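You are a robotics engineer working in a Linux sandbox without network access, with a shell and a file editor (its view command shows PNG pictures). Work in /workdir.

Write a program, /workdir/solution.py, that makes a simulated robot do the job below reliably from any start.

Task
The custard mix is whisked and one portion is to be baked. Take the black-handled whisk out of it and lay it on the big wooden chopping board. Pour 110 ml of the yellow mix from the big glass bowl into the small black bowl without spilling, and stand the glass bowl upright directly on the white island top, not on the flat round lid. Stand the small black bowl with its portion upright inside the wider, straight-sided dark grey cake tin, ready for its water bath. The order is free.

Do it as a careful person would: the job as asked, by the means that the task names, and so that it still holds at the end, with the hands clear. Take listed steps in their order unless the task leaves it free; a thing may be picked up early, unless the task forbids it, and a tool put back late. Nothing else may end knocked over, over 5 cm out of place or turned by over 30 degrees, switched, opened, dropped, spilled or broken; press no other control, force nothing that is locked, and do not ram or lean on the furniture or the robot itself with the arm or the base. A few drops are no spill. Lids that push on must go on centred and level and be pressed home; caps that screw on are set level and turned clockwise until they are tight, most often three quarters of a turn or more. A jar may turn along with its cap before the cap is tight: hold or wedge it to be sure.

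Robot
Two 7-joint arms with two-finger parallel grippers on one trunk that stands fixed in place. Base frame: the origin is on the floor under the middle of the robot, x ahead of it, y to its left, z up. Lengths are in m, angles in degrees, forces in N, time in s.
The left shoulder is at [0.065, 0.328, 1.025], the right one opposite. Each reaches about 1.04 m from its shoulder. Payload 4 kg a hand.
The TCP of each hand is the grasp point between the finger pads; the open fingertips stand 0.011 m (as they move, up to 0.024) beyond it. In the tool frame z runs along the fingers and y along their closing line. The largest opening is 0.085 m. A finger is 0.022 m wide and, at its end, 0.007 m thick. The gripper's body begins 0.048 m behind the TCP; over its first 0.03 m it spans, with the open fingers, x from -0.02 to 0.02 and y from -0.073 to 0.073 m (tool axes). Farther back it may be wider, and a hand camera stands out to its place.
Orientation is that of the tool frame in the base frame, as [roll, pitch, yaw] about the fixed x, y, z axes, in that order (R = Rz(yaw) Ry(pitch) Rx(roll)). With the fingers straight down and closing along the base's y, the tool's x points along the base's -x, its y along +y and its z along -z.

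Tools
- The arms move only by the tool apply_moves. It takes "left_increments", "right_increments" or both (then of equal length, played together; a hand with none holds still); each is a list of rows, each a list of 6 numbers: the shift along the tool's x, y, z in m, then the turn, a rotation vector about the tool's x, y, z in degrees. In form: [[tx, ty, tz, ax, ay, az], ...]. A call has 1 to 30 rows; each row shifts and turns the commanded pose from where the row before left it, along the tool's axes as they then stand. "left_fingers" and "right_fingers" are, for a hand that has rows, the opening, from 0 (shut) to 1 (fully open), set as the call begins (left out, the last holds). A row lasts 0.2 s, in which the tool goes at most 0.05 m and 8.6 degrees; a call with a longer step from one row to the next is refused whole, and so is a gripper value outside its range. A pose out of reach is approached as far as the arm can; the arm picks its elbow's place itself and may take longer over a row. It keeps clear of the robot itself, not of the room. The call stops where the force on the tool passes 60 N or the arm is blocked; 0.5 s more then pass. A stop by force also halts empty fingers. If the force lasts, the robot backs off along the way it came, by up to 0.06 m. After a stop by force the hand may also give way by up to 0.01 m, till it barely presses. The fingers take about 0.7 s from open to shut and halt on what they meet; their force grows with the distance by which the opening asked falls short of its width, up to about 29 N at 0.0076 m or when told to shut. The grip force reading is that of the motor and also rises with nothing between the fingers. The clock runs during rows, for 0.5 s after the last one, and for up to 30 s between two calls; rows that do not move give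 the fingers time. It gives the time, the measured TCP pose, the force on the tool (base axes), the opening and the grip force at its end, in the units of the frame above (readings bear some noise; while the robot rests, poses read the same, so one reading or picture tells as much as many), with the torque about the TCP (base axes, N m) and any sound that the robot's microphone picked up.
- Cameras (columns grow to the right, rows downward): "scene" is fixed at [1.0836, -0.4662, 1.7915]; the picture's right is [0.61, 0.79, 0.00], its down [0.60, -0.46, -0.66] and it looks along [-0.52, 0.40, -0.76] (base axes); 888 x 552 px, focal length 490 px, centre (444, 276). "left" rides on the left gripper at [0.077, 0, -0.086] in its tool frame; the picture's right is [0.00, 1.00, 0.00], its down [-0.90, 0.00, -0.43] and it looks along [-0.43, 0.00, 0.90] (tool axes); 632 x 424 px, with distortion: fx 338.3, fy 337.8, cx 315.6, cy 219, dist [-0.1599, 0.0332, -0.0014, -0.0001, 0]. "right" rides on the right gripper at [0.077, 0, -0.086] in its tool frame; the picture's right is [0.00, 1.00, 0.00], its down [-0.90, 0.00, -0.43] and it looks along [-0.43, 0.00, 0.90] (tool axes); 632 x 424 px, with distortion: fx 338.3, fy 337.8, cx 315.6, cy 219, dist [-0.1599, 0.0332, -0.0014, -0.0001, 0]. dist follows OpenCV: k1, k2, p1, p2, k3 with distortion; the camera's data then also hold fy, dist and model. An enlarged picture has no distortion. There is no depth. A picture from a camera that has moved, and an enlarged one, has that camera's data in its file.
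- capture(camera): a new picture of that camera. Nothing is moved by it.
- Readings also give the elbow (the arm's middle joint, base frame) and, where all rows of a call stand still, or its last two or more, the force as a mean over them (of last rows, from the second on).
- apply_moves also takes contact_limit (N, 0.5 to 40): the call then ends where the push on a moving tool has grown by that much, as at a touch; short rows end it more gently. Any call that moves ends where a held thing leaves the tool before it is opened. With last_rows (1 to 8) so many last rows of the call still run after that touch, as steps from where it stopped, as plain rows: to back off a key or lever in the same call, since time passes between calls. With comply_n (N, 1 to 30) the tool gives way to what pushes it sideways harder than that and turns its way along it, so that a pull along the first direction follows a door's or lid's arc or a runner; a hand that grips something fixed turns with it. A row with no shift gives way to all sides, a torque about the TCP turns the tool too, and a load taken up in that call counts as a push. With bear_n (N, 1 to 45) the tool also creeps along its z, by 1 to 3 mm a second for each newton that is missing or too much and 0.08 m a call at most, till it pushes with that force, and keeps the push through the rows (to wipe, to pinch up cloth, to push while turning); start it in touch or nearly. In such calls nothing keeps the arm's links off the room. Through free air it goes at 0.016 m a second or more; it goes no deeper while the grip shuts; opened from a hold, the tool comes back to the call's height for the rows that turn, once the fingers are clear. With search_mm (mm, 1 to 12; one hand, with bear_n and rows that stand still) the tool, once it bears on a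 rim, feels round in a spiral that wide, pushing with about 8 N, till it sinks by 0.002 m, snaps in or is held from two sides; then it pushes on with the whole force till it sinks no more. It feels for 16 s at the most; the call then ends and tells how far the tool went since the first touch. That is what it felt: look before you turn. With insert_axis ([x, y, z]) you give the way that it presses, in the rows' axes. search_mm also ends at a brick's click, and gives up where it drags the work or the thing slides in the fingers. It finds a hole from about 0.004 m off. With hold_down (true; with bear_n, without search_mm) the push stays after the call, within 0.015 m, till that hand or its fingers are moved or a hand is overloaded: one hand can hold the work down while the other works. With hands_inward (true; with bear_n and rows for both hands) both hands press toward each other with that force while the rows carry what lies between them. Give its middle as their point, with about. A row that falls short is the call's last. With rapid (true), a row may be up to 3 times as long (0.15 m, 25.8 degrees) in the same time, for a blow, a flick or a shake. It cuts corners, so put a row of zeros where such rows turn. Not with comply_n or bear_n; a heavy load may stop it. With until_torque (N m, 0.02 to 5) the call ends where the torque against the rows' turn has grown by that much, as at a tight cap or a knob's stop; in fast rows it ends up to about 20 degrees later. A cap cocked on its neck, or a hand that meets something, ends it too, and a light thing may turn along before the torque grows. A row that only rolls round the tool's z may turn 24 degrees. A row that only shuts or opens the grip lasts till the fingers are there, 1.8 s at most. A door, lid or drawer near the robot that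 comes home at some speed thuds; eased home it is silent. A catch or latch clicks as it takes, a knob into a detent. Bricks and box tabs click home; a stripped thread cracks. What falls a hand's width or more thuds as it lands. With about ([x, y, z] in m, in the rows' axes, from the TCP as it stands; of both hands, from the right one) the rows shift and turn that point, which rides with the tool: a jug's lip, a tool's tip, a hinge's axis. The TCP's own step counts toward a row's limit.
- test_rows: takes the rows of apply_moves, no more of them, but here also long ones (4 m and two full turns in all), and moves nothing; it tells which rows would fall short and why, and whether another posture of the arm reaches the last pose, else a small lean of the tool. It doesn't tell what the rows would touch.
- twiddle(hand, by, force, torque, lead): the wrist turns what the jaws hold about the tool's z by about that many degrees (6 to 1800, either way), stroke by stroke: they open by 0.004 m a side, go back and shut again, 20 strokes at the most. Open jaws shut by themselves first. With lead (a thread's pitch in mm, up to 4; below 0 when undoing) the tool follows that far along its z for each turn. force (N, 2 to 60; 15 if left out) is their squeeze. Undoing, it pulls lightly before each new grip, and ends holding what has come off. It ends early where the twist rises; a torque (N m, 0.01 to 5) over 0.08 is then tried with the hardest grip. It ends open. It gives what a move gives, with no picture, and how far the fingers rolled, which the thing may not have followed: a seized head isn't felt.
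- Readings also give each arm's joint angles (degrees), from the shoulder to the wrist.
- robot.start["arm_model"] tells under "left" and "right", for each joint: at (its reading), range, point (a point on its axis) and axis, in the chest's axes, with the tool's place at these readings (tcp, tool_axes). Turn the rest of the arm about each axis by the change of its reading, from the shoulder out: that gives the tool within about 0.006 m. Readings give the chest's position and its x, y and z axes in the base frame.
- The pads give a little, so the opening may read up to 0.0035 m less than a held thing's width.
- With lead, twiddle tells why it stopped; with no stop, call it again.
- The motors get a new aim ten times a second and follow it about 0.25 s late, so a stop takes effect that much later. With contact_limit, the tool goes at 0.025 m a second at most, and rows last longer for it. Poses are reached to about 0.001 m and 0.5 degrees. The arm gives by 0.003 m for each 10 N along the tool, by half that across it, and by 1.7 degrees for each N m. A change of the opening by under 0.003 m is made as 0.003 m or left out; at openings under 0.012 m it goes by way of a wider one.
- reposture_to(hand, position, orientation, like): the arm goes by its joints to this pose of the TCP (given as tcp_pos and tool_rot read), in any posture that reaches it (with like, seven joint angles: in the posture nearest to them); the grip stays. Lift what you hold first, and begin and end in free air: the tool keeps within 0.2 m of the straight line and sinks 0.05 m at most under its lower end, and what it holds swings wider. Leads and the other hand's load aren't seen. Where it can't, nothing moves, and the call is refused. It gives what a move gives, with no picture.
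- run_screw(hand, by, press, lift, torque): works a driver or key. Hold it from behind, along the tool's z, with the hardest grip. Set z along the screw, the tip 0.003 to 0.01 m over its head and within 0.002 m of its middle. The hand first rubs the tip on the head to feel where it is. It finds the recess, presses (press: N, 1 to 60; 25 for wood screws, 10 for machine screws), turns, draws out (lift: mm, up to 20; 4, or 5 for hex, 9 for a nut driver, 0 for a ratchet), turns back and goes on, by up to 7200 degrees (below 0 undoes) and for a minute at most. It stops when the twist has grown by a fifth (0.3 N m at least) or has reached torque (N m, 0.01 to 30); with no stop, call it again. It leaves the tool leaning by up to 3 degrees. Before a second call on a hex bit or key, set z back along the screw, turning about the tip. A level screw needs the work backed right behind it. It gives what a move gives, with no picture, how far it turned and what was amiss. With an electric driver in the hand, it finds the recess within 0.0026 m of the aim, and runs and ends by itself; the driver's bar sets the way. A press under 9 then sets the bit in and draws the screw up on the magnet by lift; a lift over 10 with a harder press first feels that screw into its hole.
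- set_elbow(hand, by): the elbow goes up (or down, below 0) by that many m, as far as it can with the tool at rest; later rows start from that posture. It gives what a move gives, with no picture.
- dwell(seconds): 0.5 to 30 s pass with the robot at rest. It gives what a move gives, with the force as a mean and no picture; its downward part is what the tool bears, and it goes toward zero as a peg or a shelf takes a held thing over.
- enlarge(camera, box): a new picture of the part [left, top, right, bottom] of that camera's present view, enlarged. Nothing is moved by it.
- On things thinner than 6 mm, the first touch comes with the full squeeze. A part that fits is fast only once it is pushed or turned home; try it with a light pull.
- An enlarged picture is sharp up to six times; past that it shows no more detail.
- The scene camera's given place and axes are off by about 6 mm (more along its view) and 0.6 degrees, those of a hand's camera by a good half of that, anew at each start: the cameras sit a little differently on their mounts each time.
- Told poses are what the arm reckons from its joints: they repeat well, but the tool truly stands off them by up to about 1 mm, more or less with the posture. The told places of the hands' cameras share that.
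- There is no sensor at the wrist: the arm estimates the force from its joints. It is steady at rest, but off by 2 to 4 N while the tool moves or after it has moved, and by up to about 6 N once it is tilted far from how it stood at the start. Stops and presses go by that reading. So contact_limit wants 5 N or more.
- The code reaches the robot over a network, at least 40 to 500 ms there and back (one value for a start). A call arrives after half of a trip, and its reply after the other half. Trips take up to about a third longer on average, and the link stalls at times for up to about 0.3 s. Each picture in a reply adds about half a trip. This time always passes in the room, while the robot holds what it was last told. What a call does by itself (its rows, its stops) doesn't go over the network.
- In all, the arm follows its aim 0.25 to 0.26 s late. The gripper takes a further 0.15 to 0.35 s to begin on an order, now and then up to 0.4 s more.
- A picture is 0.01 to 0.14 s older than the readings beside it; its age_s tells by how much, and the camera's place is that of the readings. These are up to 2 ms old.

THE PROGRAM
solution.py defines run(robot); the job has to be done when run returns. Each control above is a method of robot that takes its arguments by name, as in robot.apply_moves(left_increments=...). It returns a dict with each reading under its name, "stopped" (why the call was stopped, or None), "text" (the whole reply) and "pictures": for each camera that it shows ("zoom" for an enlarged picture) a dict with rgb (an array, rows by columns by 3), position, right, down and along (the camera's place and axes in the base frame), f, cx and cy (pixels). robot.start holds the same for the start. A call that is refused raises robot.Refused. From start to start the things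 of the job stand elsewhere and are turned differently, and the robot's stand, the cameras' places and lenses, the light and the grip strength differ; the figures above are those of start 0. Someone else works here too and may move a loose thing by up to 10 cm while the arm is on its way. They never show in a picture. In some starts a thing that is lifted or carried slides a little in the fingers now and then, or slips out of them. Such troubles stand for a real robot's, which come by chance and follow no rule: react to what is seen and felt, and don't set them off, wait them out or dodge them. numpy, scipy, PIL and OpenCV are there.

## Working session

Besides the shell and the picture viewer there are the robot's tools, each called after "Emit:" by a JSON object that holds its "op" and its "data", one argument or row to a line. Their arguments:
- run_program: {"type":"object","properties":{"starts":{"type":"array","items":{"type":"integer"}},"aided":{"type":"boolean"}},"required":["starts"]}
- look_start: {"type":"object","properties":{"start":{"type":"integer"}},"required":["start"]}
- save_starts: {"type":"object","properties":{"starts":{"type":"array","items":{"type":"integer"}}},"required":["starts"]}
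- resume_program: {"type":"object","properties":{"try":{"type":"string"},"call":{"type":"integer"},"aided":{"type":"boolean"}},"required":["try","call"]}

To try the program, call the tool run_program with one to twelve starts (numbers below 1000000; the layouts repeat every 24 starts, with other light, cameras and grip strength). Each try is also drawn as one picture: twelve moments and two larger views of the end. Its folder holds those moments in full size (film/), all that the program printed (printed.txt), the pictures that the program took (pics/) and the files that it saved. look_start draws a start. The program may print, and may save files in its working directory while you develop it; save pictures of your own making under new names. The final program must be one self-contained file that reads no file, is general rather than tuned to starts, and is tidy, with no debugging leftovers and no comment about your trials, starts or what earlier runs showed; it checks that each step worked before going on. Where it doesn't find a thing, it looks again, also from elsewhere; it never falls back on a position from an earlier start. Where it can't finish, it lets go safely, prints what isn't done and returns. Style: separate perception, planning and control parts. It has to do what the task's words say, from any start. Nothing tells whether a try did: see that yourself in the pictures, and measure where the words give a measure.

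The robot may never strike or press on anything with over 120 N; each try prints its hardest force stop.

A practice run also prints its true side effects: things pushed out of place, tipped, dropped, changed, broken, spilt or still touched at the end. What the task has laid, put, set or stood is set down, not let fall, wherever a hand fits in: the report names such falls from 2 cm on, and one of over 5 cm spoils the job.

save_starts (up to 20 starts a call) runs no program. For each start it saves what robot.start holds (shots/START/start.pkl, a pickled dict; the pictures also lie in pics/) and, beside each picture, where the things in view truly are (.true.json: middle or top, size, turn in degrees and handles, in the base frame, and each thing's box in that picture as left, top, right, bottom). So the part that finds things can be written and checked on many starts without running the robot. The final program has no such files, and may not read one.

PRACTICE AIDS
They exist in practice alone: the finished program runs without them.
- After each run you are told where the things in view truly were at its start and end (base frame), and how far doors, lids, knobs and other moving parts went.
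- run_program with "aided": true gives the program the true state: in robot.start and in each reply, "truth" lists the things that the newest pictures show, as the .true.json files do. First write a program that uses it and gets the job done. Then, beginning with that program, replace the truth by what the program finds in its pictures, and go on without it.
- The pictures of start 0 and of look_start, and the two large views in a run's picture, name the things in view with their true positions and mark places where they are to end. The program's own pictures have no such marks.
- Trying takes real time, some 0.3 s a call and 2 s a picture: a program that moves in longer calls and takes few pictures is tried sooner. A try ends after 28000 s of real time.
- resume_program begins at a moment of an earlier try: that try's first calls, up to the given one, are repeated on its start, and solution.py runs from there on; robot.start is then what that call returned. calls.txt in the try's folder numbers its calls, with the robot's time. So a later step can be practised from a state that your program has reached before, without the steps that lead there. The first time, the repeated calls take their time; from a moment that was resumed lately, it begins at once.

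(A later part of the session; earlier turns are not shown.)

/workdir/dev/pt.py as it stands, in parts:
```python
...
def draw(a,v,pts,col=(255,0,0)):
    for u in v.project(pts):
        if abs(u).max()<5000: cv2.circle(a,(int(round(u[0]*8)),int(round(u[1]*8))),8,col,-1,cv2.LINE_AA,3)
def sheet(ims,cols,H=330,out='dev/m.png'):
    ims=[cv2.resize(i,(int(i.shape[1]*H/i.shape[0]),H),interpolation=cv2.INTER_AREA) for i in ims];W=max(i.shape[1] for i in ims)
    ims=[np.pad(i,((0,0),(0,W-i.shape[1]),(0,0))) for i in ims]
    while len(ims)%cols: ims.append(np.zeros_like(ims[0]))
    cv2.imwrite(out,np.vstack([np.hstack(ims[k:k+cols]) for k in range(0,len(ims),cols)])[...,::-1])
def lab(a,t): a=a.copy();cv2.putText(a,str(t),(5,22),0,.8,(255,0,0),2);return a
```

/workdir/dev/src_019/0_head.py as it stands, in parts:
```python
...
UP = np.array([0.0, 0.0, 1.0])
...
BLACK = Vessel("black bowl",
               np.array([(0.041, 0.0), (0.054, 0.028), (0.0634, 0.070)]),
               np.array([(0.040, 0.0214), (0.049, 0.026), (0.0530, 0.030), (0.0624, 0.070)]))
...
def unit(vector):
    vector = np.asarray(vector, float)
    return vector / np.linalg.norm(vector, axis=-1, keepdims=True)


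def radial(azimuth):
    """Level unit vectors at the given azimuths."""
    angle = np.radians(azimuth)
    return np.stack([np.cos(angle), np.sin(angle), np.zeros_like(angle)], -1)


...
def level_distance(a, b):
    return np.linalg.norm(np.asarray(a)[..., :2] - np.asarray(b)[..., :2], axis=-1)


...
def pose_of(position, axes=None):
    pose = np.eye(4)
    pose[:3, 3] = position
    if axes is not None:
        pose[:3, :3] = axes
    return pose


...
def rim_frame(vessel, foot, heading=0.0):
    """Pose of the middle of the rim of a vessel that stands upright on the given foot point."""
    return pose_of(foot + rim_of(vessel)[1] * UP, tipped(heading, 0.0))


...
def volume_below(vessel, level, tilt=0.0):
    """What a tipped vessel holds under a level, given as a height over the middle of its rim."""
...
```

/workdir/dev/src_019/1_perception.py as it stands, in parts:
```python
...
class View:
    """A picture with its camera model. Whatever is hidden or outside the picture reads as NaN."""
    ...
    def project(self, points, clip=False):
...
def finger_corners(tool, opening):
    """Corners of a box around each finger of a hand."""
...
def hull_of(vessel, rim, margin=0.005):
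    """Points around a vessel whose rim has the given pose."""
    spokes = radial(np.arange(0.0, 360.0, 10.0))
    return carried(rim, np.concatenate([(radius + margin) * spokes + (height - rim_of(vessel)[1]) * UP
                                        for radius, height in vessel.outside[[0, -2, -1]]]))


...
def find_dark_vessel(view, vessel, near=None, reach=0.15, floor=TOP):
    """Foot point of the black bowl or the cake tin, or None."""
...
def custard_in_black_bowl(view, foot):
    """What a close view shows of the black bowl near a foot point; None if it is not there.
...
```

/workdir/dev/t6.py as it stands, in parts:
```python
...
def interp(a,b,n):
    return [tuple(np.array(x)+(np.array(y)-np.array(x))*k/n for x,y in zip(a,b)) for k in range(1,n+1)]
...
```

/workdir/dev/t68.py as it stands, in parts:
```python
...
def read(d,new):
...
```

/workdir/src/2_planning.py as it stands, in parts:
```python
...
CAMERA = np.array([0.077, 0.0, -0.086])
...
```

Emit:
{"op": "run_program", "data": {
  "starts": [72,73,74,75,76,77,78,79,80,81,82,83]
}}

```text
start 72: the program ran to its end; ended at 225 s after 125 calls; force stops 0; side effects: none; picture: runs/019_start72/film.png
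truly, at the start (base frame, m): whisk middle [0.572, 0.028, 0.999], turned 11.0 degrees; big chopping board top [0.612, -0.322, 0.959], turned 90.0 degrees; glass mixing bowl middle [0.647, 0.038, 0.96], turned 90.0 degrees; black bowl middle [0.466, 0.264, 0.945], turned -165.0 degrees; island top [0.83, 0.02, 0.91], turned 90.0 degrees; cake tin top [0.74, 0.31, 0.914], turned 90.0 degrees; bowl lid middle [0.632, 0.036, 0.915], turned 90.0 degrees; chopping board middle [0.612, -0.322, 0.935], turned 89.0 degrees
truly, at the end (base frame, m): whisk middle [0.61, -0.322, 0.983], turned -55.0 degrees; big chopping board top [0.612, -0.322, 0.959], turned 90.0 degrees; glass mixing bowl middle [0.895, -0.052, 0.958], turned 90.0 degrees; black bowl middle [0.743, 0.313, 0.949], turned -164.0 degrees; island top [0.83, 0.02, 0.91], turned 90.0 degrees; cake tin top [0.74, 0.31, 0.914], turned 90.0 degrees; chopping board middle [0.612, -0.322, 0.935], turned 89.0 degrees; sieve middle [0.675, 0.532, 0.932], turned -153.0 degrees; cake tin middle [0.74, 0.31, 0.947], turned 90.0 degrees
truly, parts that move: kitchen timer dial turns from 0 (shut) to 355 (open) degrees: 0 at the start, 0 to 0 on the way, 0 at the end

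start 73: the program ran to its end; ended at 256 s after 117 calls; force stops 0; side effects: none; picture: runs/019_start73/film.png
truly, at the start (base frame, m): whisk middle [0.522, 0.028, 0.999], turned 11.0 degrees; big chopping board top [0.562, -0.322, 0.959], turned 90.0 degrees; glass mixing bowl middle [0.597, 0.038, 0.96], turned 90.0 degrees; black bowl middle [0.409, 0.253, 0.945], turned 170.0 degrees; island top [0.78, 0.02, 0.91], turned 90.0 degrees; cake tin top [0.69, 0.31, 0.914], turned 90.0 degrees; bowl lid middle [0.582, 0.036, 0.915], turned 90.0 degrees; chopping board middle [0.562, -0.322, 0.935], turned 89.0 degrees; sieve middle [0.625, 0.531, 0.932], turned -153.0 degrees; cake tin middle [0.69, 0.31, 0.947], turned 90.0 degrees
truly, at the end (base frame, m): whisk middle [0.551, -0.323, 0.983], turned -57.0 degrees; big chopping board top [0.562, -0.322, 0.959], turned 90.0 degrees; glass mixing bowl middle [0.824, 0.015, 0.957], turned 90.0 degrees; black bowl middle [0.695, 0.311, 0.949], turned 172.0 degrees; island top [0.78, 0.02, 0.91], turned 90.0 degrees; cake tin top [0.69, 0.309, 0.914], turned 90.0 degrees; chopping board middle [0.562, -0.322, 0.935], turned 89.0 degrees; sieve middle [0.625, 0.531, 0.932], turned -153.0 degrees; cake tin middle [0.69, 0.309, 0.947], turned 90.0 degrees
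truly, parts that move: kitchen timer dial turns from 0 (shut) to 355 (open) degrees: 0 at the start, 0 to 0 on the way, 0 at the end

start 74: the program ran to its end; ended at 226 s after 122 calls; force stops 0; side effects: none; picture: runs/019_start74/film.png
truly, at the start (base frame, m): whisk middle [0.522, 0.078, 0.999], turned 11.0 degrees; big chopping board top [0.562, -0.272, 0.959], turned 90.0 degrees; glass mixing bowl middle [0.597, 0.088, 0.96], turned 90.0 degrees; black bowl middle [0.445, 0.319, 0.945], turned -98.0 degrees; island top [0.78, 0.07, 0.91], turned 90.0 degrees; cake tin top [0.69, 0.36, 0.914], turned 90.0 degrees; bowl lid middle [0.582, 0.086, 0.915], turned 90.0 degrees; chopping board middle [0.562, -0.272, 0.935], turned 89.0 degrees
truly, at the end (base frame, m): whisk middle [0.554, -0.274, 0.983], turned -55.0 degrees; big chopping board top [0.562, -0.272, 0.959], turned 90.0 degrees; glass mixing bowl middle [0.817, 0.027, 0.957], turned 88.0 degrees; black bowl middle [0.7, 0.358, 0.949], turned -113.0 degrees; island top [0.78, 0.07, 0.91], turned 90.0 degrees; cake tin top [0.69, 0.359, 0.914], turned 90.0 degrees; chopping board middle [0.562, -0.272, 0.935], turned 89.0 degrees; sieve middle [0.625, 0.581, 0.932], turned -153.0 degrees; cake tin middle [0.69, 0.359, 0.947], turned 90.0 degrees; measuring jug middle [0.617, -0.538, 0.969], turned -5.0 degrees
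truly, parts that move: kitchen timer dial turns from 0 (shut) to 355 (open) degrees: 0 at the start, 0 to 0 on the way, 0 at the end

start 75: the program ran to its end; ended at 229 s after 124 calls; force stops 0; side effects: none; picture: runs/019_start75/film.png
truly, at the start (base frame, m): whisk middle [0.472, -0.022, 0.999], turned 11.0 degrees; big chopping board top [0.512, -0.372, 0.959], turned 90.0 degrees; glass mixing bowl middle [0.547, -0.012, 0.96], turned 90.0 degrees; black bowl middle [0.372, 0.205, 0.945], turned -174.0 degrees; island top [0.73, -0.03, 0.91], turned 90.0 degrees; cake tin top [0.64, 0.26, 0.914], turned 90.0 degrees; bowl lid middle [0.532, -0.014, 0.915], turned 90.0 degrees; chopping board middle [0.512, -0.372, 0.935], turned 89.0 degrees; cake tin middle [0.64, 0.26, 0.947], turned 90.0 degrees; sieve middle [0.575, 0.481, 0.932], turned -153.0 degrees
truly, at the end (base frame, m): whisk middle [0.5, -0.359, 0.983], turned -55.0 degrees; big chopping board top [0.512, -0.372, 0.959], turned 90.0 degrees; glass mixing bowl middle [0.765, -0.063, 0.957], turned 90.0 degrees; black bowl middle [0.643, 0.258, 0.949], turned -177.0 degrees; cake tin top [0.64, 0.26, 0.914], turned 90.0 degrees; chopping board middle [0.512, -0.372, 0.935], turned 89.0 degrees; sieve middle [0.575, 0.481, 0.932], turned -153.0 degrees; cake tin middle [0.64, 0.26, 0.947], turned 90.0 degrees; bowl lid middle [0.532, -0.013, 0.915], turned 90.0 degrees; spent vanilla pod middle [0.724, -0.301, 0.912], turned 94.0 degrees
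truly, parts that move: kitchen timer dial turns from 0 (shut) to 355 (open) degrees: 0 at the start, 0 to 0 on the way, 0 at the end

start 76: the program ran to its end; ended at 238 s after 124 calls; force stops 0; side effects: none; picture: runs/019_start76/film.png
truly, at the start (base frame, m): whisk middle [0.572, 0.028, 0.999], turned 11.0 degrees; big chopping board top [0.612, -0.322, 0.959], turned 90.0 degrees; glass mixing bowl middle [0.647, 0.038, 0.96], turned 90.0 degrees; black bowl middle [0.469, 0.247, 0.945], turned -176.0 degrees; island top [0.83, 0.02, 0.91], turned 90.0 degrees; cake tin top [0.74, 0.31, 0.914], turned 90.0 degrees; bowl lid middle [0.632, 0.036, 0.915], turned 90.0 degrees; chopping board middle [0.612, -0.322, 0.935], turned 89.0 degrees; sieve middle [0.675, 0.531, 0.932], turned -153.0 degrees; cake tin middle [0.74, 0.31, 0.947], turned 90.0 degrees
truly, at the end (base frame, m): whisk middle [0.608, -0.321, 0.983], turned -59.0 degrees; big chopping board top [0.612, -0.322, 0.959], turned 90.0 degrees; glass mixing bowl middle [0.865, -0.009, 0.957], turned 90.0 degrees; black bowl middle [0.742, 0.312, 0.949], turned -174.0 degrees; island top [0.83, 0.02, 0.91], turned 90.0 degrees; cake tin top [0.741, 0.307, 0.914], turned 90.0 degrees; chopping board middle [0.612, -0.322, 0.935], turned 89.0 degrees; sieve middle [0.675, 0.531, 0.932], turned -153.0 degrees; cake tin middle [0.741, 0.307, 0.947], turned 90.0 degrees
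truly, parts that move: kitchen timer dial turns from 0 (shut) to 355 (open) degrees: 0 at the start, 0 to 0 on the way, 0 at the end

start 77: the program ran to its end; ended at 259 s after 118 calls; force stops 0; side effects: none; picture: runs/019_start77/film.png
truly, at the start (base frame, m): whisk middle [0.522, -0.022, 0.999], turned 11.0 degrees; big chopping board top [0.562, -0.372, 0.959], turned 90.0 degrees; glass mixing bowl middle [0.597, -0.012, 0.96], turned 90.0 degrees; black bowl middle [0.399, 0.203, 0.945], turned 91.0 degrees; island top [0.78, -0.03, 0.91], turned 90.0 degrees; cake tin top [0.69, 0.26, 0.914], turned 90.0 degrees; bowl lid middle [0.582, -0.014, 0.915], turned 90.0 degrees; sieve middle [0.625, 0.481, 0.932], turned -153.0 degrees; cake tin middle [0.69, 0.26, 0.947], turned 90.0 degrees; chopping board middle [0.562, -0.372, 0.935], turned 89.0 degrees
truly, at the end (base frame, m): whisk middle [0.557, -0.37, 0.983], turned -58.0 degrees; big chopping board top [0.562, -0.372, 0.959], turned 90.0 degrees; glass mixing bowl middle [0.821, -0.06, 0.957], turned 89.0 degrees; black bowl middle [0.697, 0.257, 0.949], turned 87.0 degrees; island top [0.78, -0.03, 0.91], turned 90.0 degrees; cake tin top [0.69, 0.26, 0.914], turned 90.0 degrees; chopping board middle [0.562, -0.372, 0.935], turned 89.0 degrees; sieve middle [0.625, 0.481, 0.932], turned -153.0 degrees; cake tin middle [0.69, 0.26, 0.947], turned 90.0 degrees; bowl lid middle [0.582, -0.014, 0.915], turned 90.0 degrees
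truly, parts that move: kitchen timer dial turns from 0 (shut) to 355 (open) degrees: 0 at the start, 0 to 0 on the way, 0 at the end

start 78: the program ran to its end; ended at 236 s after 123 calls; force stops 0; side effects: none; picture: runs/019_start78/film.png
truly, at the start (base frame, m): whisk middle [0.472, 0.028, 0.999], turned 11.0 degrees; big chopping board top [0.512, -0.322, 0.959], turned 90.0 degrees; glass mixing bowl middle [0.547, 0.038, 0.96], turned 90.0 degrees; black bowl middle [0.348, 0.252, 0.945], turned 93.0 degrees; island top [0.73, 0.02, 0.91], turned 90.0 degrees; cake tin top [0.64, 0.31, 0.914], turned 90.0 degrees; bowl lid middle [0.532, 0.036, 0.915], turned 90.0 degrees; chopping board middle [0.512, -0.322, 0.935], turned 89.0 degrees; sieve middle [0.575, 0.532, 0.932], turned -153.0 degrees; cake tin middle [0.64, 0.31, 0.947], turned 90.0 degrees
truly, at the end (base frame, m): whisk middle [0.499, -0.327, 0.983], turned -55.0 degrees; big chopping board top [0.512, -0.322, 0.959], turned 90.0 degrees; glass mixing bowl middle [0.763, -0.018, 0.957], turned 90.0 degrees; black bowl middle [0.645, 0.307, 0.949], turned 83.0 degrees; cake tin top [0.64, 0.31, 0.914], turned 90.0 degrees; chopping board middle [0.512, -0.322, 0.935], turned 89.0 degrees; sieve middle [0.575, 0.532, 0.932], turned -153.0 degrees; cake tin middle [0.64, 0.31, 0.947], turned 90.0 degrees; bowl lid middle [0.532, 0.036, 0.915], turned 90.0 degrees; measuring jug middle [0.567, -0.588, 0.969], turned -5.0 degrees; spent vanilla pod middle [0.724, -0.251, 0.912], turned 94.0 degrees
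truly, parts that move: kitchen timer dial turns from 0 (shut) to 355 (open) degrees: 0 at the start, 0 to 0 on the way, 0 at the end

start 79: the program ran to its end; ended at 217 s after 137 calls; force stops 0; side effects: none; picture: runs/019_start79/film.png
truly, at the start (base frame, m): whisk middle [0.522, 0.078, 0.999], turned 11.0 degrees; big chopping board top [0.562, -0.272, 0.959], turned 90.0 degrees; glass mixing bowl middle [0.597, 0.088, 0.96], turned 90.0 degrees; black bowl middle [0.417, 0.322, 0.945], turned 102.0 degrees; island top [0.78, 0.07, 0.91], turned 90.0 degrees; cake tin top [0.69, 0.36, 0.914], turned 90.0 degrees; bowl lid middle [0.582, 0.086, 0.915], turned 90.0 degrees; chopping board middle [0.562, -0.272, 0.935], turned 89.0 degrees
truly, at the end (base frame, m): whisk middle [0.555, -0.277, 0.983], turned -56.0 degrees; big chopping board top [0.562, -0.272, 0.959], turned 90.0 degrees; glass mixing bowl middle [0.821, 0.045, 0.957], turned 90.0 degrees; black bowl middle [0.696, 0.351, 0.949], turned 101.0 degrees; island top [0.78, 0.07, 0.91], turned 90.0 degrees; cake tin top [0.692, 0.352, 0.914], turned 91.0 degrees; chopping board middle [0.562, -0.272, 0.935], turned 89.0 degrees; sieve middle [0.625, 0.582, 0.932], turned -153.0 degrees; cake tin middle [0.692, 0.352, 0.947], turned 91.0 degrees; measuring jug middle [0.617, -0.538, 0.969], turned -5.0 degrees
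truly, parts that move: kitchen timer dial turns from 0 (shut) to 355 (open) degrees: 0 at the start, 0 to 0 on the way, 0 at the end

start 80: the program ran to its end; ended at 298 s after 170 calls; force stops 0; side effects: none; picture: runs/019_start80/film.png
truly, at the start (base frame, m): whisk middle [0.472, 0.028, 0.999], turned 11.0 degrees; big chopping board top [0.512, -0.322, 0.959], turned 90.0 degrees; glass mixing bowl middle [0.547, 0.038, 0.96], turned 90.0 degrees; black bowl middle [0.417, 0.262, 0.945], turned 167.0 degrees; island top [0.73, 0.02, 0.91], turned 90.0 degrees; cake tin top [0.64, 0.31, 0.914], turned 90.0 degrees; bowl lid middle [0.532, 0.036, 0.915], turned 90.0 degrees; cake tin middle [0.64, 0.31, 0.947], turned 90.0 degrees; chopping board middle [0.512, -0.322, 0.935], turned 89.0 degrees
truly, at the end (base frame, m): whisk middle [0.504, -0.327, 0.983], turned -59.0 degrees; big chopping board top [0.512, -0.322, 0.959], turned 90.0 degrees; glass mixing bowl middle [0.767, -0.01, 0.957], turned 90.0 degrees; black bowl middle [0.647, 0.309, 0.949], turned 154.0 degrees; island top [0.73, 0.02, 0.91], turned 90.0 degrees; cake tin top [0.64, 0.31, 0.914], turned 90.0 degrees; chopping board middle [0.512, -0.322, 0.935], turned 89.0 degrees; sieve middle [0.575, 0.532, 0.932], turned -153.0 degrees; cake tin middle [0.64, 0.31, 0.947], turned 90.0 degrees; bowl lid middle [0.532, 0.035, 0.915], turned 90.0 degrees; measuring jug middle [0.567, -0.588, 0.969], turned -5.0 degrees; spent vanilla pod middle [0.724, -0.251, 0.912], turned 94.0 degrees
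truly, parts that move: kitchen timer dial turns from 0 (shut) to 355 (open) degrees: 0 at the start, 0 to 0 on the way, 0 at the end

start 81: the program ran to its end; ended at 235 s after 122 calls; force stops 0; side effects: none; picture: runs/019_start81/film.png
truly, at the start (base frame, m): whisk middle [0.572, 0.028, 0.999], turned 11.0 degrees; big chopping board top [0.612, -0.322, 0.959], turned 90.0 degrees; glass mixing bowl middle [0.647, 0.038, 0.96], turned 90.0 degrees; black bowl middle [0.486, 0.27, 0.945], turned 90.0 degrees; island top [0.83, 0.02, 0.91], turned 90.0 degrees; cake tin top [0.74, 0.31, 0.914], turned 90.0 degrees; bowl lid middle [0.632, 0.036, 0.915], turned 90.0 degrees; chopping board middle [0.612, -0.322, 0.935], turned 89.0 degrees; sieve middle [0.675, 0.531, 0.932], turned -153.0 degrees
truly, at the end (base frame, m): whisk middle [0.608, -0.326, 0.983], turned -58.0 degrees; big chopping board top [0.612, -0.322, 0.959], turned 90.0 degrees; glass mixing bowl middle [0.865, -0.015, 0.957], turned 90.0 degrees; black bowl middle [0.748, 0.309, 0.949], turned 89.0 degrees; island top [0.83, 0.02, 0.91], turned 90.0 degrees; cake tin top [0.74, 0.31, 0.914], turned 90.0 degrees; chopping board middle [0.612, -0.322, 0.935], turned 89.0 degrees; sieve middle [0.675, 0.531, 0.932], turned -153.0 degrees; cake tin middle [0.74, 0.31, 0.947], turned 90.0 degrees
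truly, parts that move: kitchen timer dial turns from 0 (shut) to 355 (open) degrees: 0 at the start, 0 to 0 on the way, 0 at the end

start 82: the program ran to its end; ended at 241 s after 123 calls; force stops 0; side effects: none; picture: runs/019_start82/film.png
truly, at the start (base frame, m): whisk middle [0.572, 0.028, 0.999], turned 11.0 degrees; big chopping board top [0.612, -0.322, 0.959], turned 90.0 degrees; glass mixing bowl middle [0.647, 0.038, 0.96], turned 90.0 degrees; black bowl middle [0.527, 0.268, 0.945], turned 168.0 degrees; island top [0.83, 0.02, 0.91], turned 90.0 degrees; cake tin top [0.74, 0.31, 0.914], turned 90.0 degrees; bowl lid middle [0.632, 0.036, 0.915], turned 90.0 degrees; chopping board middle [0.612, -0.322, 0.935], turned 89.0 degrees
truly, at the end (base frame, m): whisk middle [0.61, -0.323, 0.983], turned -55.0 degrees; big chopping board top [0.612, -0.322, 0.959], turned 90.0 degrees; glass mixing bowl middle [0.864, -0.016, 0.957], turned 90.0 degrees; black bowl middle [0.753, 0.311, 0.949], turned 165.0 degrees; island top [0.83, 0.02, 0.91], turned 90.0 degrees; cake tin top [0.74, 0.31, 0.914], turned 90.0 degrees; chopping board middle [0.612, -0.322, 0.935], turned 89.0 degrees; sieve middle [0.675, 0.531, 0.932], turned -153.0 degrees; cake tin middle [0.74, 0.31, 0.947], turned 90.0 degrees
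truly, parts that move: kitchen timer dial turns from 0 (shut) to 355 (open) degrees: 0 at the start, 0 to 0 on the way, 0 at the end

start 83: the program ran to its end; ended at 219 s after 134 calls; force stops 0; side effects: none; picture: runs/019_start83/film.png
truly, at the start (base frame, m): whisk middle [0.522, 0.028, 0.999], turned 11.0 degrees; big chopping board top [0.562, -0.322, 0.959], turned 90.0 degrees; glass mixing bowl middle [0.597, 0.038, 0.96], turned 90.0 degrees; black bowl middle [0.407, 0.255, 0.945], turned 173.0 degrees; island top [0.78, 0.02, 0.91], turned 90.0 degrees; cake tin top [0.69, 0.31, 0.914], turned 90.0 degrees; bowl lid middle [0.582, 0.036, 0.915], turned 90.0 degrees; chopping board middle [0.562, -0.322, 0.935], turned 89.0 degrees; sieve middle [0.625, 0.531, 0.932], turned -153.0 degrees; cake tin middle [0.69, 0.31, 0.947], turned 90.0 degrees
truly, at the end (base frame, m): whisk middle [0.566, -0.332, 0.983], turned -58.0 degrees; big chopping board top [0.562, -0.322, 0.959], turned 90.0 degrees; glass mixing bowl middle [0.821, -0.01, 0.957], turned 89.0 degrees; black bowl middle [0.695, 0.299, 0.949], turned 174.0 degrees; island top [0.78, 0.02, 0.91], turned 90.0 degrees; cake tin top [0.692, 0.301, 0.914], turned 91.0 degrees; chopping board middle [0.562, -0.322, 0.935], turned 89.0 degrees; sieve middle [0.625, 0.531, 0.932], turned -153.0 degrees; cake tin middle [0.692, 0.301, 0.947], turned 91.0 degrees
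truly, parts that move: kitchen timer dial turns from 0 (shut) to 355 (open) degrees: 0 at the start, 0 to 0 on the way, 0 at the end
```

```bash
cd /workdir; for s in $(seq 72 83); do echo "$s: $(cat runs/019_start$s/printed.txt | head -3)"; done; ls runs/019_start72; ls runs/019_start72/pics | tr '\n' ' '; cat runs/019_start72/calls.txt | cut -c1-110 | sed -n 1,130p; cat dev/pt.py; f=$(ls runs/019_start72/pics/*.json | tail -1); cat $f
```

```text
72: 
73: 
74: 
75: 
76: 
77: 
78: 
79: 
80: 
81: 
82: 
83: 
calls.txt
film
film.png
pics
printed.txt
solution.py
000_left.json 000_left.png 000_right.json 000_right.png 000_scene.json 000_scene.png 008_right.json 008_right.png 011_right.json 011_right.png 013_right.json 013_right.png 016_right.json 016_right.png 023_right.json 023_right.png 031_right.json 031_right.png 034_right.json 034_right.png 037_left.json 037_left.png 040_left.json 040_left.png 043_right.json 043_right.png 046_left.json 046_left.png 047_right.json 047_right.png 053_left.json 053_left.png 054_right.json 054_right.png 057_left.json 057_left.png 058_right.json 058_right.png 060_left.json 060_left.png 061_right.json 061_right.png 064_zoom.json 064_zoom.png 066_zoom.json 066_zoom.png 068_zoom.json 068_zoom.png 070_zoom.json 070_zoom.png 073_zoom.json 073_zoom.png 075_zoom.json 075_zoom.png 077_zoom.json 077_zoom.png 079_zoom.json 079_zoom.png 082_zoom.json 082_zoom.png 084_zoom.json 084_zoom.png 085_zoom.json 085_zoom.png 086_zoom.json 086_zoom.png 087_zoom.json 087_zoom.png 088_zoom.json 088_zoom.png 089_zoom.json 089_zoom.png 090_zoom.json 090_zoom.png 091_zoom.json 091_zoom.png 092_zoom.json 092_zoom.png 093_zoom.json 093_zoom.png 094_zoom.json 094_zoom.png 098_zoom.json 098_zoom.png 099_zoom.json 099_zoom.png 103_left.json 103_left.png 104_right.json 104_right.png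 105_scene.json 105_scene.png 106_left.json 106_left.png 107_right.json 107_right.png 111_left.json 111_left.png 112_right.json 112_right.png 121_right.json 121_right.png 124_left.json 124_left.png 125_scene.json 125_scene.png 127_left.json 127_left.png 129_left.json 129_left.png 130_right.json 130_right.png 138_scene.json 138_scene.png 147_left.json 147_left.png 1 4.2 s apply_moves
2 12.6 s reposture_to
3 14.6 s apply_moves
4 24.9 s reposture_to
5 27.4 s apply_moves
6 27.6 s capture
7 31.1 s apply_moves
8 31.3 s capture
9 32.9 s apply_moves
10 33.1 s capture
11 36.9 s apply_moves
12 37.1 s capture
13 40.1 s apply_moves
14 42.6 s apply_moves
15 48.5 s apply_moves
16 51.2 s apply_moves
17 51.4 s capture
18 53.5 s apply_moves
19 56.4 s apply_moves
20 58.7 s apply_moves
21 60.2 s apply_moves
22 63.5 s apply_moves
23 63.7 s capture
24 65.8 s apply_moves
25 66.0 s capture
26 68.1 s apply_moves
27 70.0 s apply_moves
28 70.3 s capture
29 72.8 s apply_moves
30 73.0 s capture
31 74.8 s apply_moves
32 77.2 s apply_moves
33 77.4 s capture
34 80.8 s apply_moves
35 81.0 s capture
36 81.3 s capture
37 82.4 s apply_moves
38 85.3 s apply_moves
39 87.8 s apply_moves
40 92.2 s apply_moves
41 92.4 s capture
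42 92.7 s capture
43 100.0 s apply_moves
44 100.2 s capture
45 100.5 s capture
46 102.8 s apply_moves
47 103.0 s capture
48 103.3 s capture
49 105.4 s apply_moves
50 105.6 s enlarge
51 107.3 s apply_moves
52 107.5 s enlarge
53 108.8 s apply_moves
54 109.0 s enlarge
55 110.5 s apply_moves
56 110.7 s enlarge
57 111.9 s apply_moves
58 112.2 s enlarge
59 113.6 s apply_moves
60 113.8 s enlarge
61 115.1 s apply_moves
62 115.4 s enlarge
63 116.7 s apply_moves
64 116.8 s enlarge
65 118.1 s apply_moves
66 118.3 s enlarge
67 119.7 s apply_moves
68 119.9 s enlarge
69 120.3 s enlarge
70 120.7 s enlarge
71 121.1 s enlarge
72 121.5 s enlarge
73 121.8 s enlarge
74 122.2 s enlarge
75 122.6 s enlarge
76 123.0 s enlarge
77 123.4 s enlarge
78 123.8 s enlarge
79 125.3 s apply_moves
80 128.5 s dwell
81 128.7 s enlarge
82 129.1 s enlarge
83 130.7 s apply_moves
84 137.4 s apply_moves
85 137.6 s capture
86 137.9 s capture
87 138.6 s capture
88 138.9 s capture
89 139.2 s capture
90 140.7 s apply_moves
91 146.6 s apply_moves
92 146.8 s capture
93 147.1 s capture
94 150.1 s apply_moves
95 154.6 s apply_moves
96 157.3 s apply_moves
97 160.0 s apply_moves
98 164.9 s apply_moves
99 167.7 s apply_moves
100 167.9 s capture
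101 171.0 s apply_moves
102 172.9 s apply_moves
103 173.2 s capture
104 173.6 s capture
105 175.7 s apply_moves
106 176.0 s capture
107 180.9 s apply_moves
108 181.2 s capture
109 181.5 s capture
110 182.6 s apply_moves
111 185.3 s apply_moves
112 187.6 s apply_moves
113 191.9 s apply_moves
114 198.1 s apply_moves
115 198.3 s capture
116 199.9 s apply_moves
117 205.9 s apply_moves
118 208.0 s apply_moves
119 209.7 s apply_moves
120 211.4 s apply_moves
121 216.5 s reposture_to
122 220.3 s apply_moves
123 220.5 s capture
124 222.7 s apply_moves
125 224.5 s reposture_to
import pickle,json,time,sys,glob
exec(open('src/0_head.py').read());exec(open('src/1_perception.py').read())
np.set_printoptions(suppress=True,precision=1,linewidth=170)
def tool(s,h): return pose_of(s[h+'_tcp_pos'],Rotation.from_euler('xyz',s[h+'_tool_rot'],degrees=True).as_matrix())
def hv(p,s,h): return View(p,finger_corners(tool(s,h),s[h+'_grip_width']))
def err(a,b): return 'none' if a is None else str(((np.array(a)[:2]-np.array(b)[:2])*1e3).round().astype(int))
def lv(run,n):
    p,t,s=pickle.load(open(f'runs/{run}/v{n:03d}.pkl','rb'));p['rgb']=cv2.imdecode(p['rgb'],1);return p,{x['name']:x for x in t or [] if 'centre' in x},s
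def draw(a,v,pts,col=(255,0,0)):
    for u in v.project(pts):
        if abs(u).max()<5000: cv2.circle(a,(int(round(u[0]*8)),int(round(u[1]*8))),8,col,-1,cv2.LINE_AA,3)
def sheet(ims,cols,H=330,out='dev/m.png'):
    ims=[cv2.resize(i,(int(i.shape[1]*H/i.shape[0]),H),interpolation=cv2.INTER_AREA) for i in ims];W=max(i.shape[1] for i in ims)
    ims=[np.pad(i,((0,0),(0,W-i.shape[1]),(0,0))) for i in ims]
    while len(ims)%cols: ims.append(np.zeros_like(ims[0]))
    cv2.imwrite(out,np.vstack([np.hstack(ims[k:k+cols]) for k in range(0,len(ims),cols)])[...,::-1])
def lab(a,t): a=a.copy();cv2.putText(a,str(t),(5,22),0,.8,(255,0,0),2);return a
{"position": [0.5537, 0.312, 1.2648], "right": [-0.0098, -0.9999, -0.0024], "down": [-0.9428, 0.0101, -0.3334], "along": [0.3334, -0.001, -0.9428], "f": 338.3, "cx": 315.6, "cy": 219.0, "fy": 337.8, "dist": [-0.1599, 0.0332, -0.0014, -0.0001, 0], "model": "radial", "age_s": 0.05}
```

View /workdir/runs/019_start80/film.png

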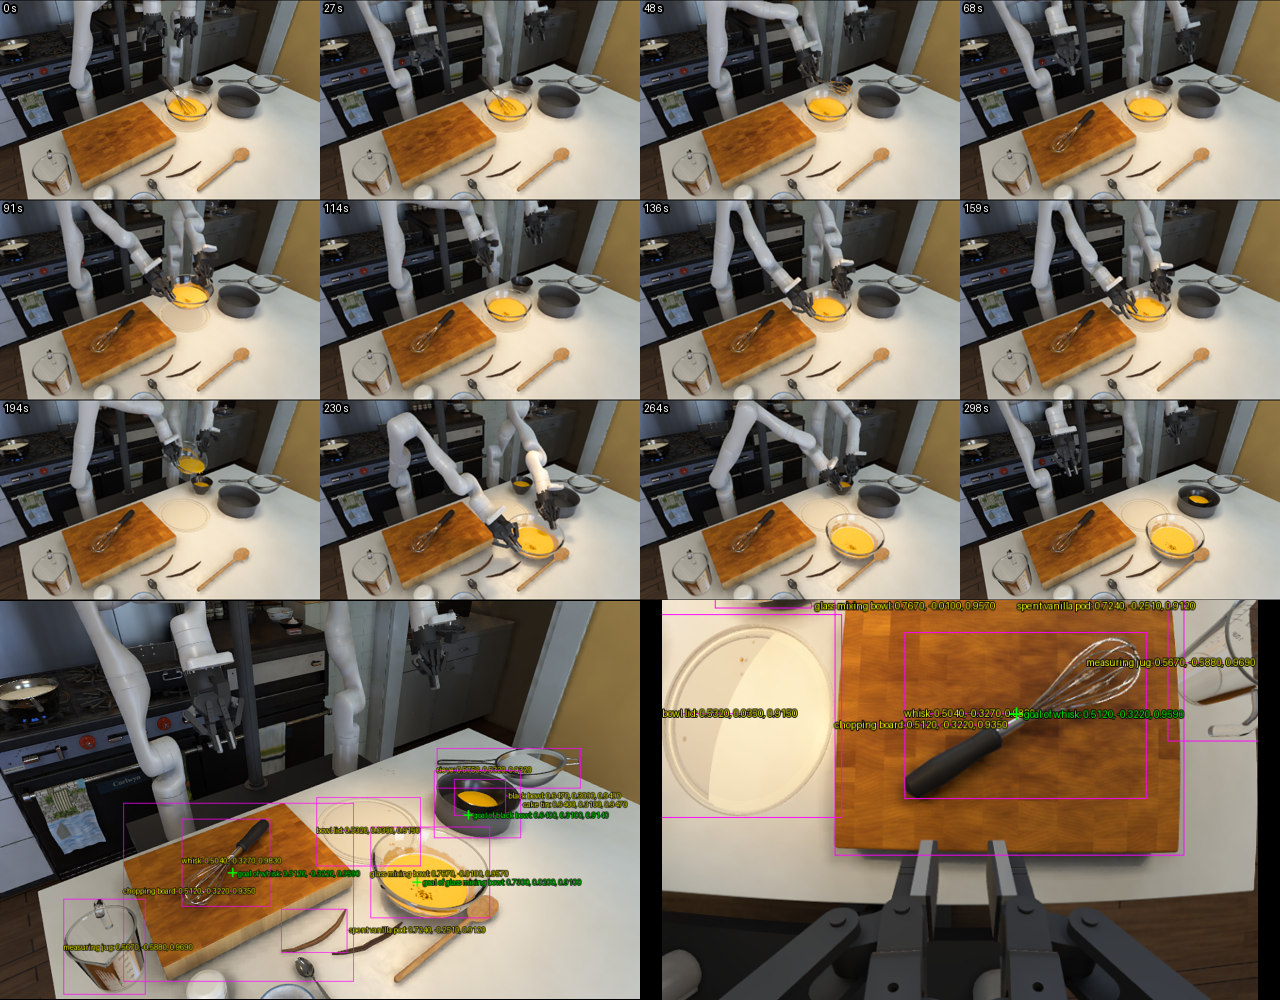

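```bash
cd /workdir && cat > dev/vol.py <<'EOF'
exec(open('dev/pt.py').read());exec(open('src/2_planning.py').read())
import os,re
MR=np.array([[0,1,0],[-0.90,0,-0.43],[-0.43,0,0.90]]);MR=unit(MR)
def load(f):
    p=json.load(open(f[:-4]+'.json'));p['rgb']=cv2.imread(f)[...,::-1].copy();return p
def toolof(p):
    A=np.array([p['right'],p['down'],p['along']]);R=A.T@MR
    return pose_of(np.array(p['position'])-R@CAMERA,R)
def zoom(p,k=3):
    q=dict(p);q['rgb']=cv2.resize(p['rgb'],None,fx=k,fy=k,interpolation=cv2.INTER_CUBIC)
    for a in('f','fy'): q[a]=p[a]*k
    for a in('cx','cy'): q[a]=(p[a]+.5)*k-.5
    return q
run=sys.argv[1];ims=[]
for s in map(int,sys.argv[2:]):
    F=sorted(glob.glob(f'runs/{run}_start{s}/pics/*.png'))
    Z=[i for i,f in enumerate(F) if 'zoom' in f]
    after=[f for f in F[Z[-1]:] if 'left' in f or 'right' in f]
    foot=None;out=[];best=None
    for f in after:
        p=load(f);T=toolof(p)
        if T[2,3]<1.12 or abs(T[0,3]-.45)>.2 or T[1,3]<0: continue
        v=View(p,finger_corners(T,0.0));g=find_dark_vessel(v,BLACK,np.array([.44,.26]),.16)
        if g is not None and custard_in_black_bowl(View(zoom(p),finger_corners(T,0.0)),g): foot=g;break
    for f in after:
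        p=load(f);T=toolof(p)
        if foot is None or level_distance(T[:3,3],foot)>.13 or T[2,3]>1.06 or abs(T[2,3]-1.03)>.03: continue
        v=View(zoom(p),finger_corners(T,0.033));sg=custard_in_black_bowl(v,foot)
        if sg and sg.volume and level_distance(sg.foot,foot)<.015:
            out.append('%s %d'%(os.path.basename(f)[:5],round(sg.volume-3.2)))
            if best is None:
                a=v.rgb.astype(np.uint8).copy();R=rim_frame(BLACK,sg.foot)
                hs=np.linspace(.022,.07,300);h=np.interp(113.2,[volume_below(BLACK,x-.07) for x in hs],hs)
                draw(a,v,sg.foot+h*UP+np.interp(h,BLACK.inside[:,1],BLACK.inside[:,0])*radial(np.arange(0,360,8.)),(0,0,255))
                px=v.project(hull_of(BLACK,R));lo=np.clip(px.min(0),0,v.size).astype(int);hi=np.clip(px.max(0),0,v.size).astype(int)
                best=lab(cv2.resize(a[lo[1]:hi[1],lo[0]:hi[0]],(420,330),interpolation=cv2.INTER_AREA),f'{s}: {sg.volume-3.2:.0f}')
    zz=[]
    for i in Z[-2:]:
        p=load(F[i]);T=toolof(p)
        sg=None if foot is None else custard_in_black_bowl(View(p),foot);zz.append(sg and sg.volume and round(sg.volume))
    print(s,None if foot is None else foot.round(3).tolist(),out,'zoom (no covers)',zz,flush=True)
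    if best is not None: ims.append(best)
sheet(ims,4)
EOF
python3 dev/vol.py 019 $(seq 72 83)
```

```text
72 [0.468, 0.265, 0.91] ['129_l 102'] zoom (no covers) [98, 101]
73 [0.413, 0.255, 0.91] ['125_l 98', '126_r 105'] zoom (no covers) [127, 107]
74 [0.449, 0.32, 0.91] ['128_l 105'] zoom (no covers) [122, 111]
75 [0.368, 0.202, 0.91] ['132_l 107', '133_r 111'] zoom (no covers) [109, 116]
76 [0.466, 0.249, 0.91] ['133_l 107'] zoom (no covers) [131, 111]
77 [0.398, 0.203, 0.91] ['127_l 107', '128_r 100'] zoom (no covers) [112, 109]
78 None [] zoom (no covers) [None, None]
79 [0.412, 0.323, 0.91] ['142_l 105'] zoom (no covers) [114, 116]
80 [0.415, 0.26, 0.91] ['180_l 115', '181_r 118'] zoom (no covers) [118, 122]
81 [0.487, 0.271, 0.91] ['130_l 105'] zoom (no covers) [105, 94]
82 [0.529, 0.273, 0.91] ['133_l 109'] zoom (no covers) [118, 98]
83 [0.406, 0.254, 0.91] ['139_l 105', '140_r 96'] zoom (no covers) [105, 114]
```

View /workdir/dev/m.png

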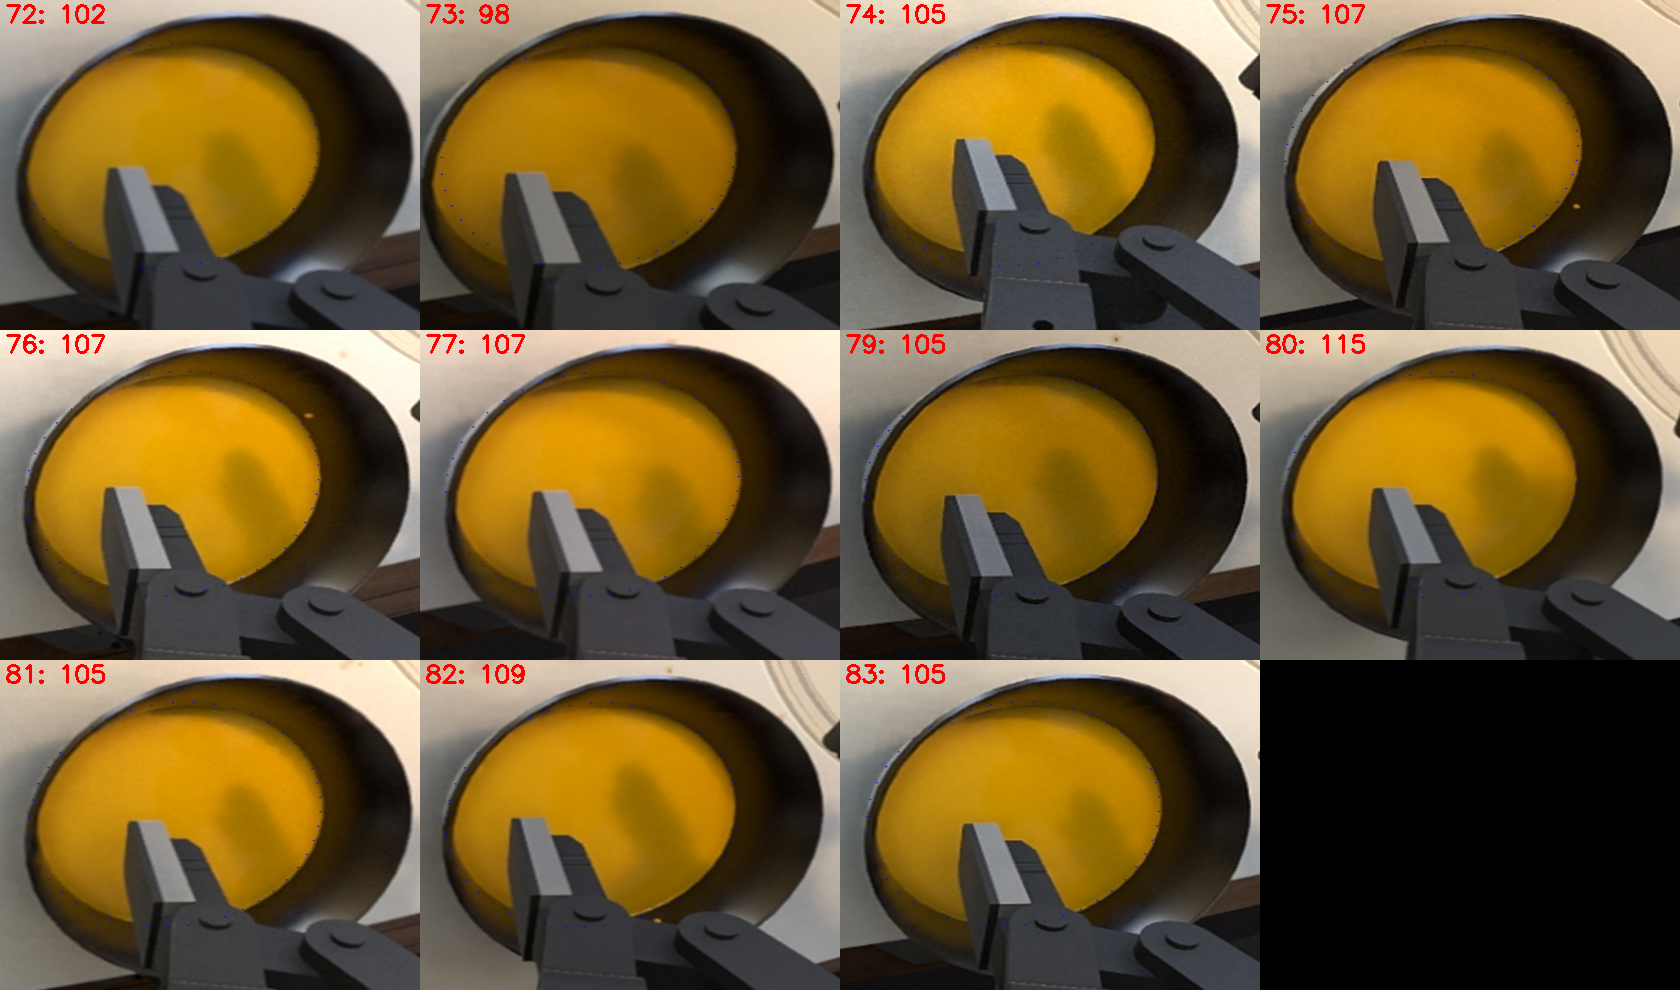

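```bash
cd /workdir && python3 dev/t65.py; python3 dev/vol.py 018 $(seq 48 59); python3 dev/vol.py 016 $(seq 24 35)
```

```text
24 true 120 told 122 ['l 146', 'l 122']
25 true 112 told 114 ['l 127', 'l 118']
26 true 115 told 116 ['l 118', 'l 120']
27 true 122 told 122 ['l 120', 'l 118']
28 true 111 told 111 ['l 99', 'l 101']
29 true 123 told 120 ['l 135', 'l 124']
30 true 123 told 125 ['l 139', 'l 131']
31 true 116 told 120 ['l 116', 'l 112']
32 true 119 told 118 ['l 120', 'l 120']
33 true 119 told 122 ['l 135', 'l 127']
34 true 118 told 114 ['l 135', 'l 129']
35 true 116 told 118 ['l 118', 'l 114']
48 true None told 116 ['l 131', 'l 94', 'r None']
49 true None told 106 ['l 137', 'l 98', 'r 103']
50 true None told 116 ['l 129', 'l 114', 'r None']
51 true None told 110 ['l 112', 'l 111', 'r 107']
52 true None told 109 ['l 112', 'l 111', 'r None']
53 true None told 107 ['l 118', 'l 109', 'r 105']
54 true None told 105 ['l 105', 'l 105', 'r 99']
55 true None told 116 ['l 114', 'l 111', 'r None']
56 true None told 112 ['l 122', 'l 114', 'r 116']
57 true None told 108 ['l 118', 'l 112', 'r None']
58 true None told 109 ['l 111', 'l 114', 'r 98']
59 true None told 114 ['l 116', 'l 116', 'r 120']
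48 [0.472, 0.265, 0.91] ['146_l 91'] zoom (no covers) [114, 120]
49 [0.407, 0.252, 0.91] ['136_l 94', '137_r 102'] zoom (no covers) [107, 98]
50 [0.444, 0.318, 0.91] ['137_l 111'] zoom (no covers) [114, 111]
51 [0.374, 0.204, 0.91] ['145_l 107', '146_r 104'] zoom (no covers) [112, 114]
52 [0.473, 0.249, 0.91] ['178_l 107'] zoom (no covers) [107, 109]
53 [0.395, 0.202, 0.91] ['149_l 105', '150_r 102'] zoom (no covers) [107, 107]
54 None [] zoom (no covers) [None, None]
55 [0.424, 0.325, 0.91] ['141_l 107'] zoom (no covers) [120, 112]
56 [0.418, 0.267, 0.91] ['154_l 111', '155_r 109'] zoom (no covers) [109, 111]
57 [0.487, 0.269, 0.91] ['148_l 109'] zoom (no covers) [111, 109]
58 [0.527, 0.264, 0.91] ['131_l 109', '132_r 94'] zoom (no covers) [109, None]
59 [0.411, 0.255, 0.91] ['139_l 113', '140_r 117'] zoom (no covers) [114, 116]
24 [0.468, 0.269, 0.91] ['146_l 118'] zoom (no covers) [122, 125]
25 [0.408, 0.255, 0.91] ['129_l 115'] zoom (no covers) [118, 122]
26 [0.446, 0.324, 0.91] ['137_l 117'] zoom (no covers) [118, 118]
27 [0.371, 0.208, 0.91] ['154_l 117'] zoom (no covers) [122, 122]
28 [0.47, 0.245, 0.91] ['133_l 98'] zoom (no covers) [114, 99]
29 [0.402, 0.204, 0.91] ['126_l 120'] zoom (no covers) [122, 124]
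30 None [] zoom (no covers) [None, None]
31 [0.415, 0.322, 0.91] ['122_l 109'] zoom (no covers) [116, 116]
32 [0.42, 0.262, 0.91] ['126_l 117'] zoom (no covers) [114, 181]
33 [0.488, 0.273, 0.91] ['124_l 124'] zoom (no covers) [127, 124]
34 [0.525, 0.269, 0.91] ['139_l 126'] zoom (no covers) [116, 122]
35 [0.409, 0.261, 0.91] ['138_l 111'] zoom (no covers) [114, 120]
```

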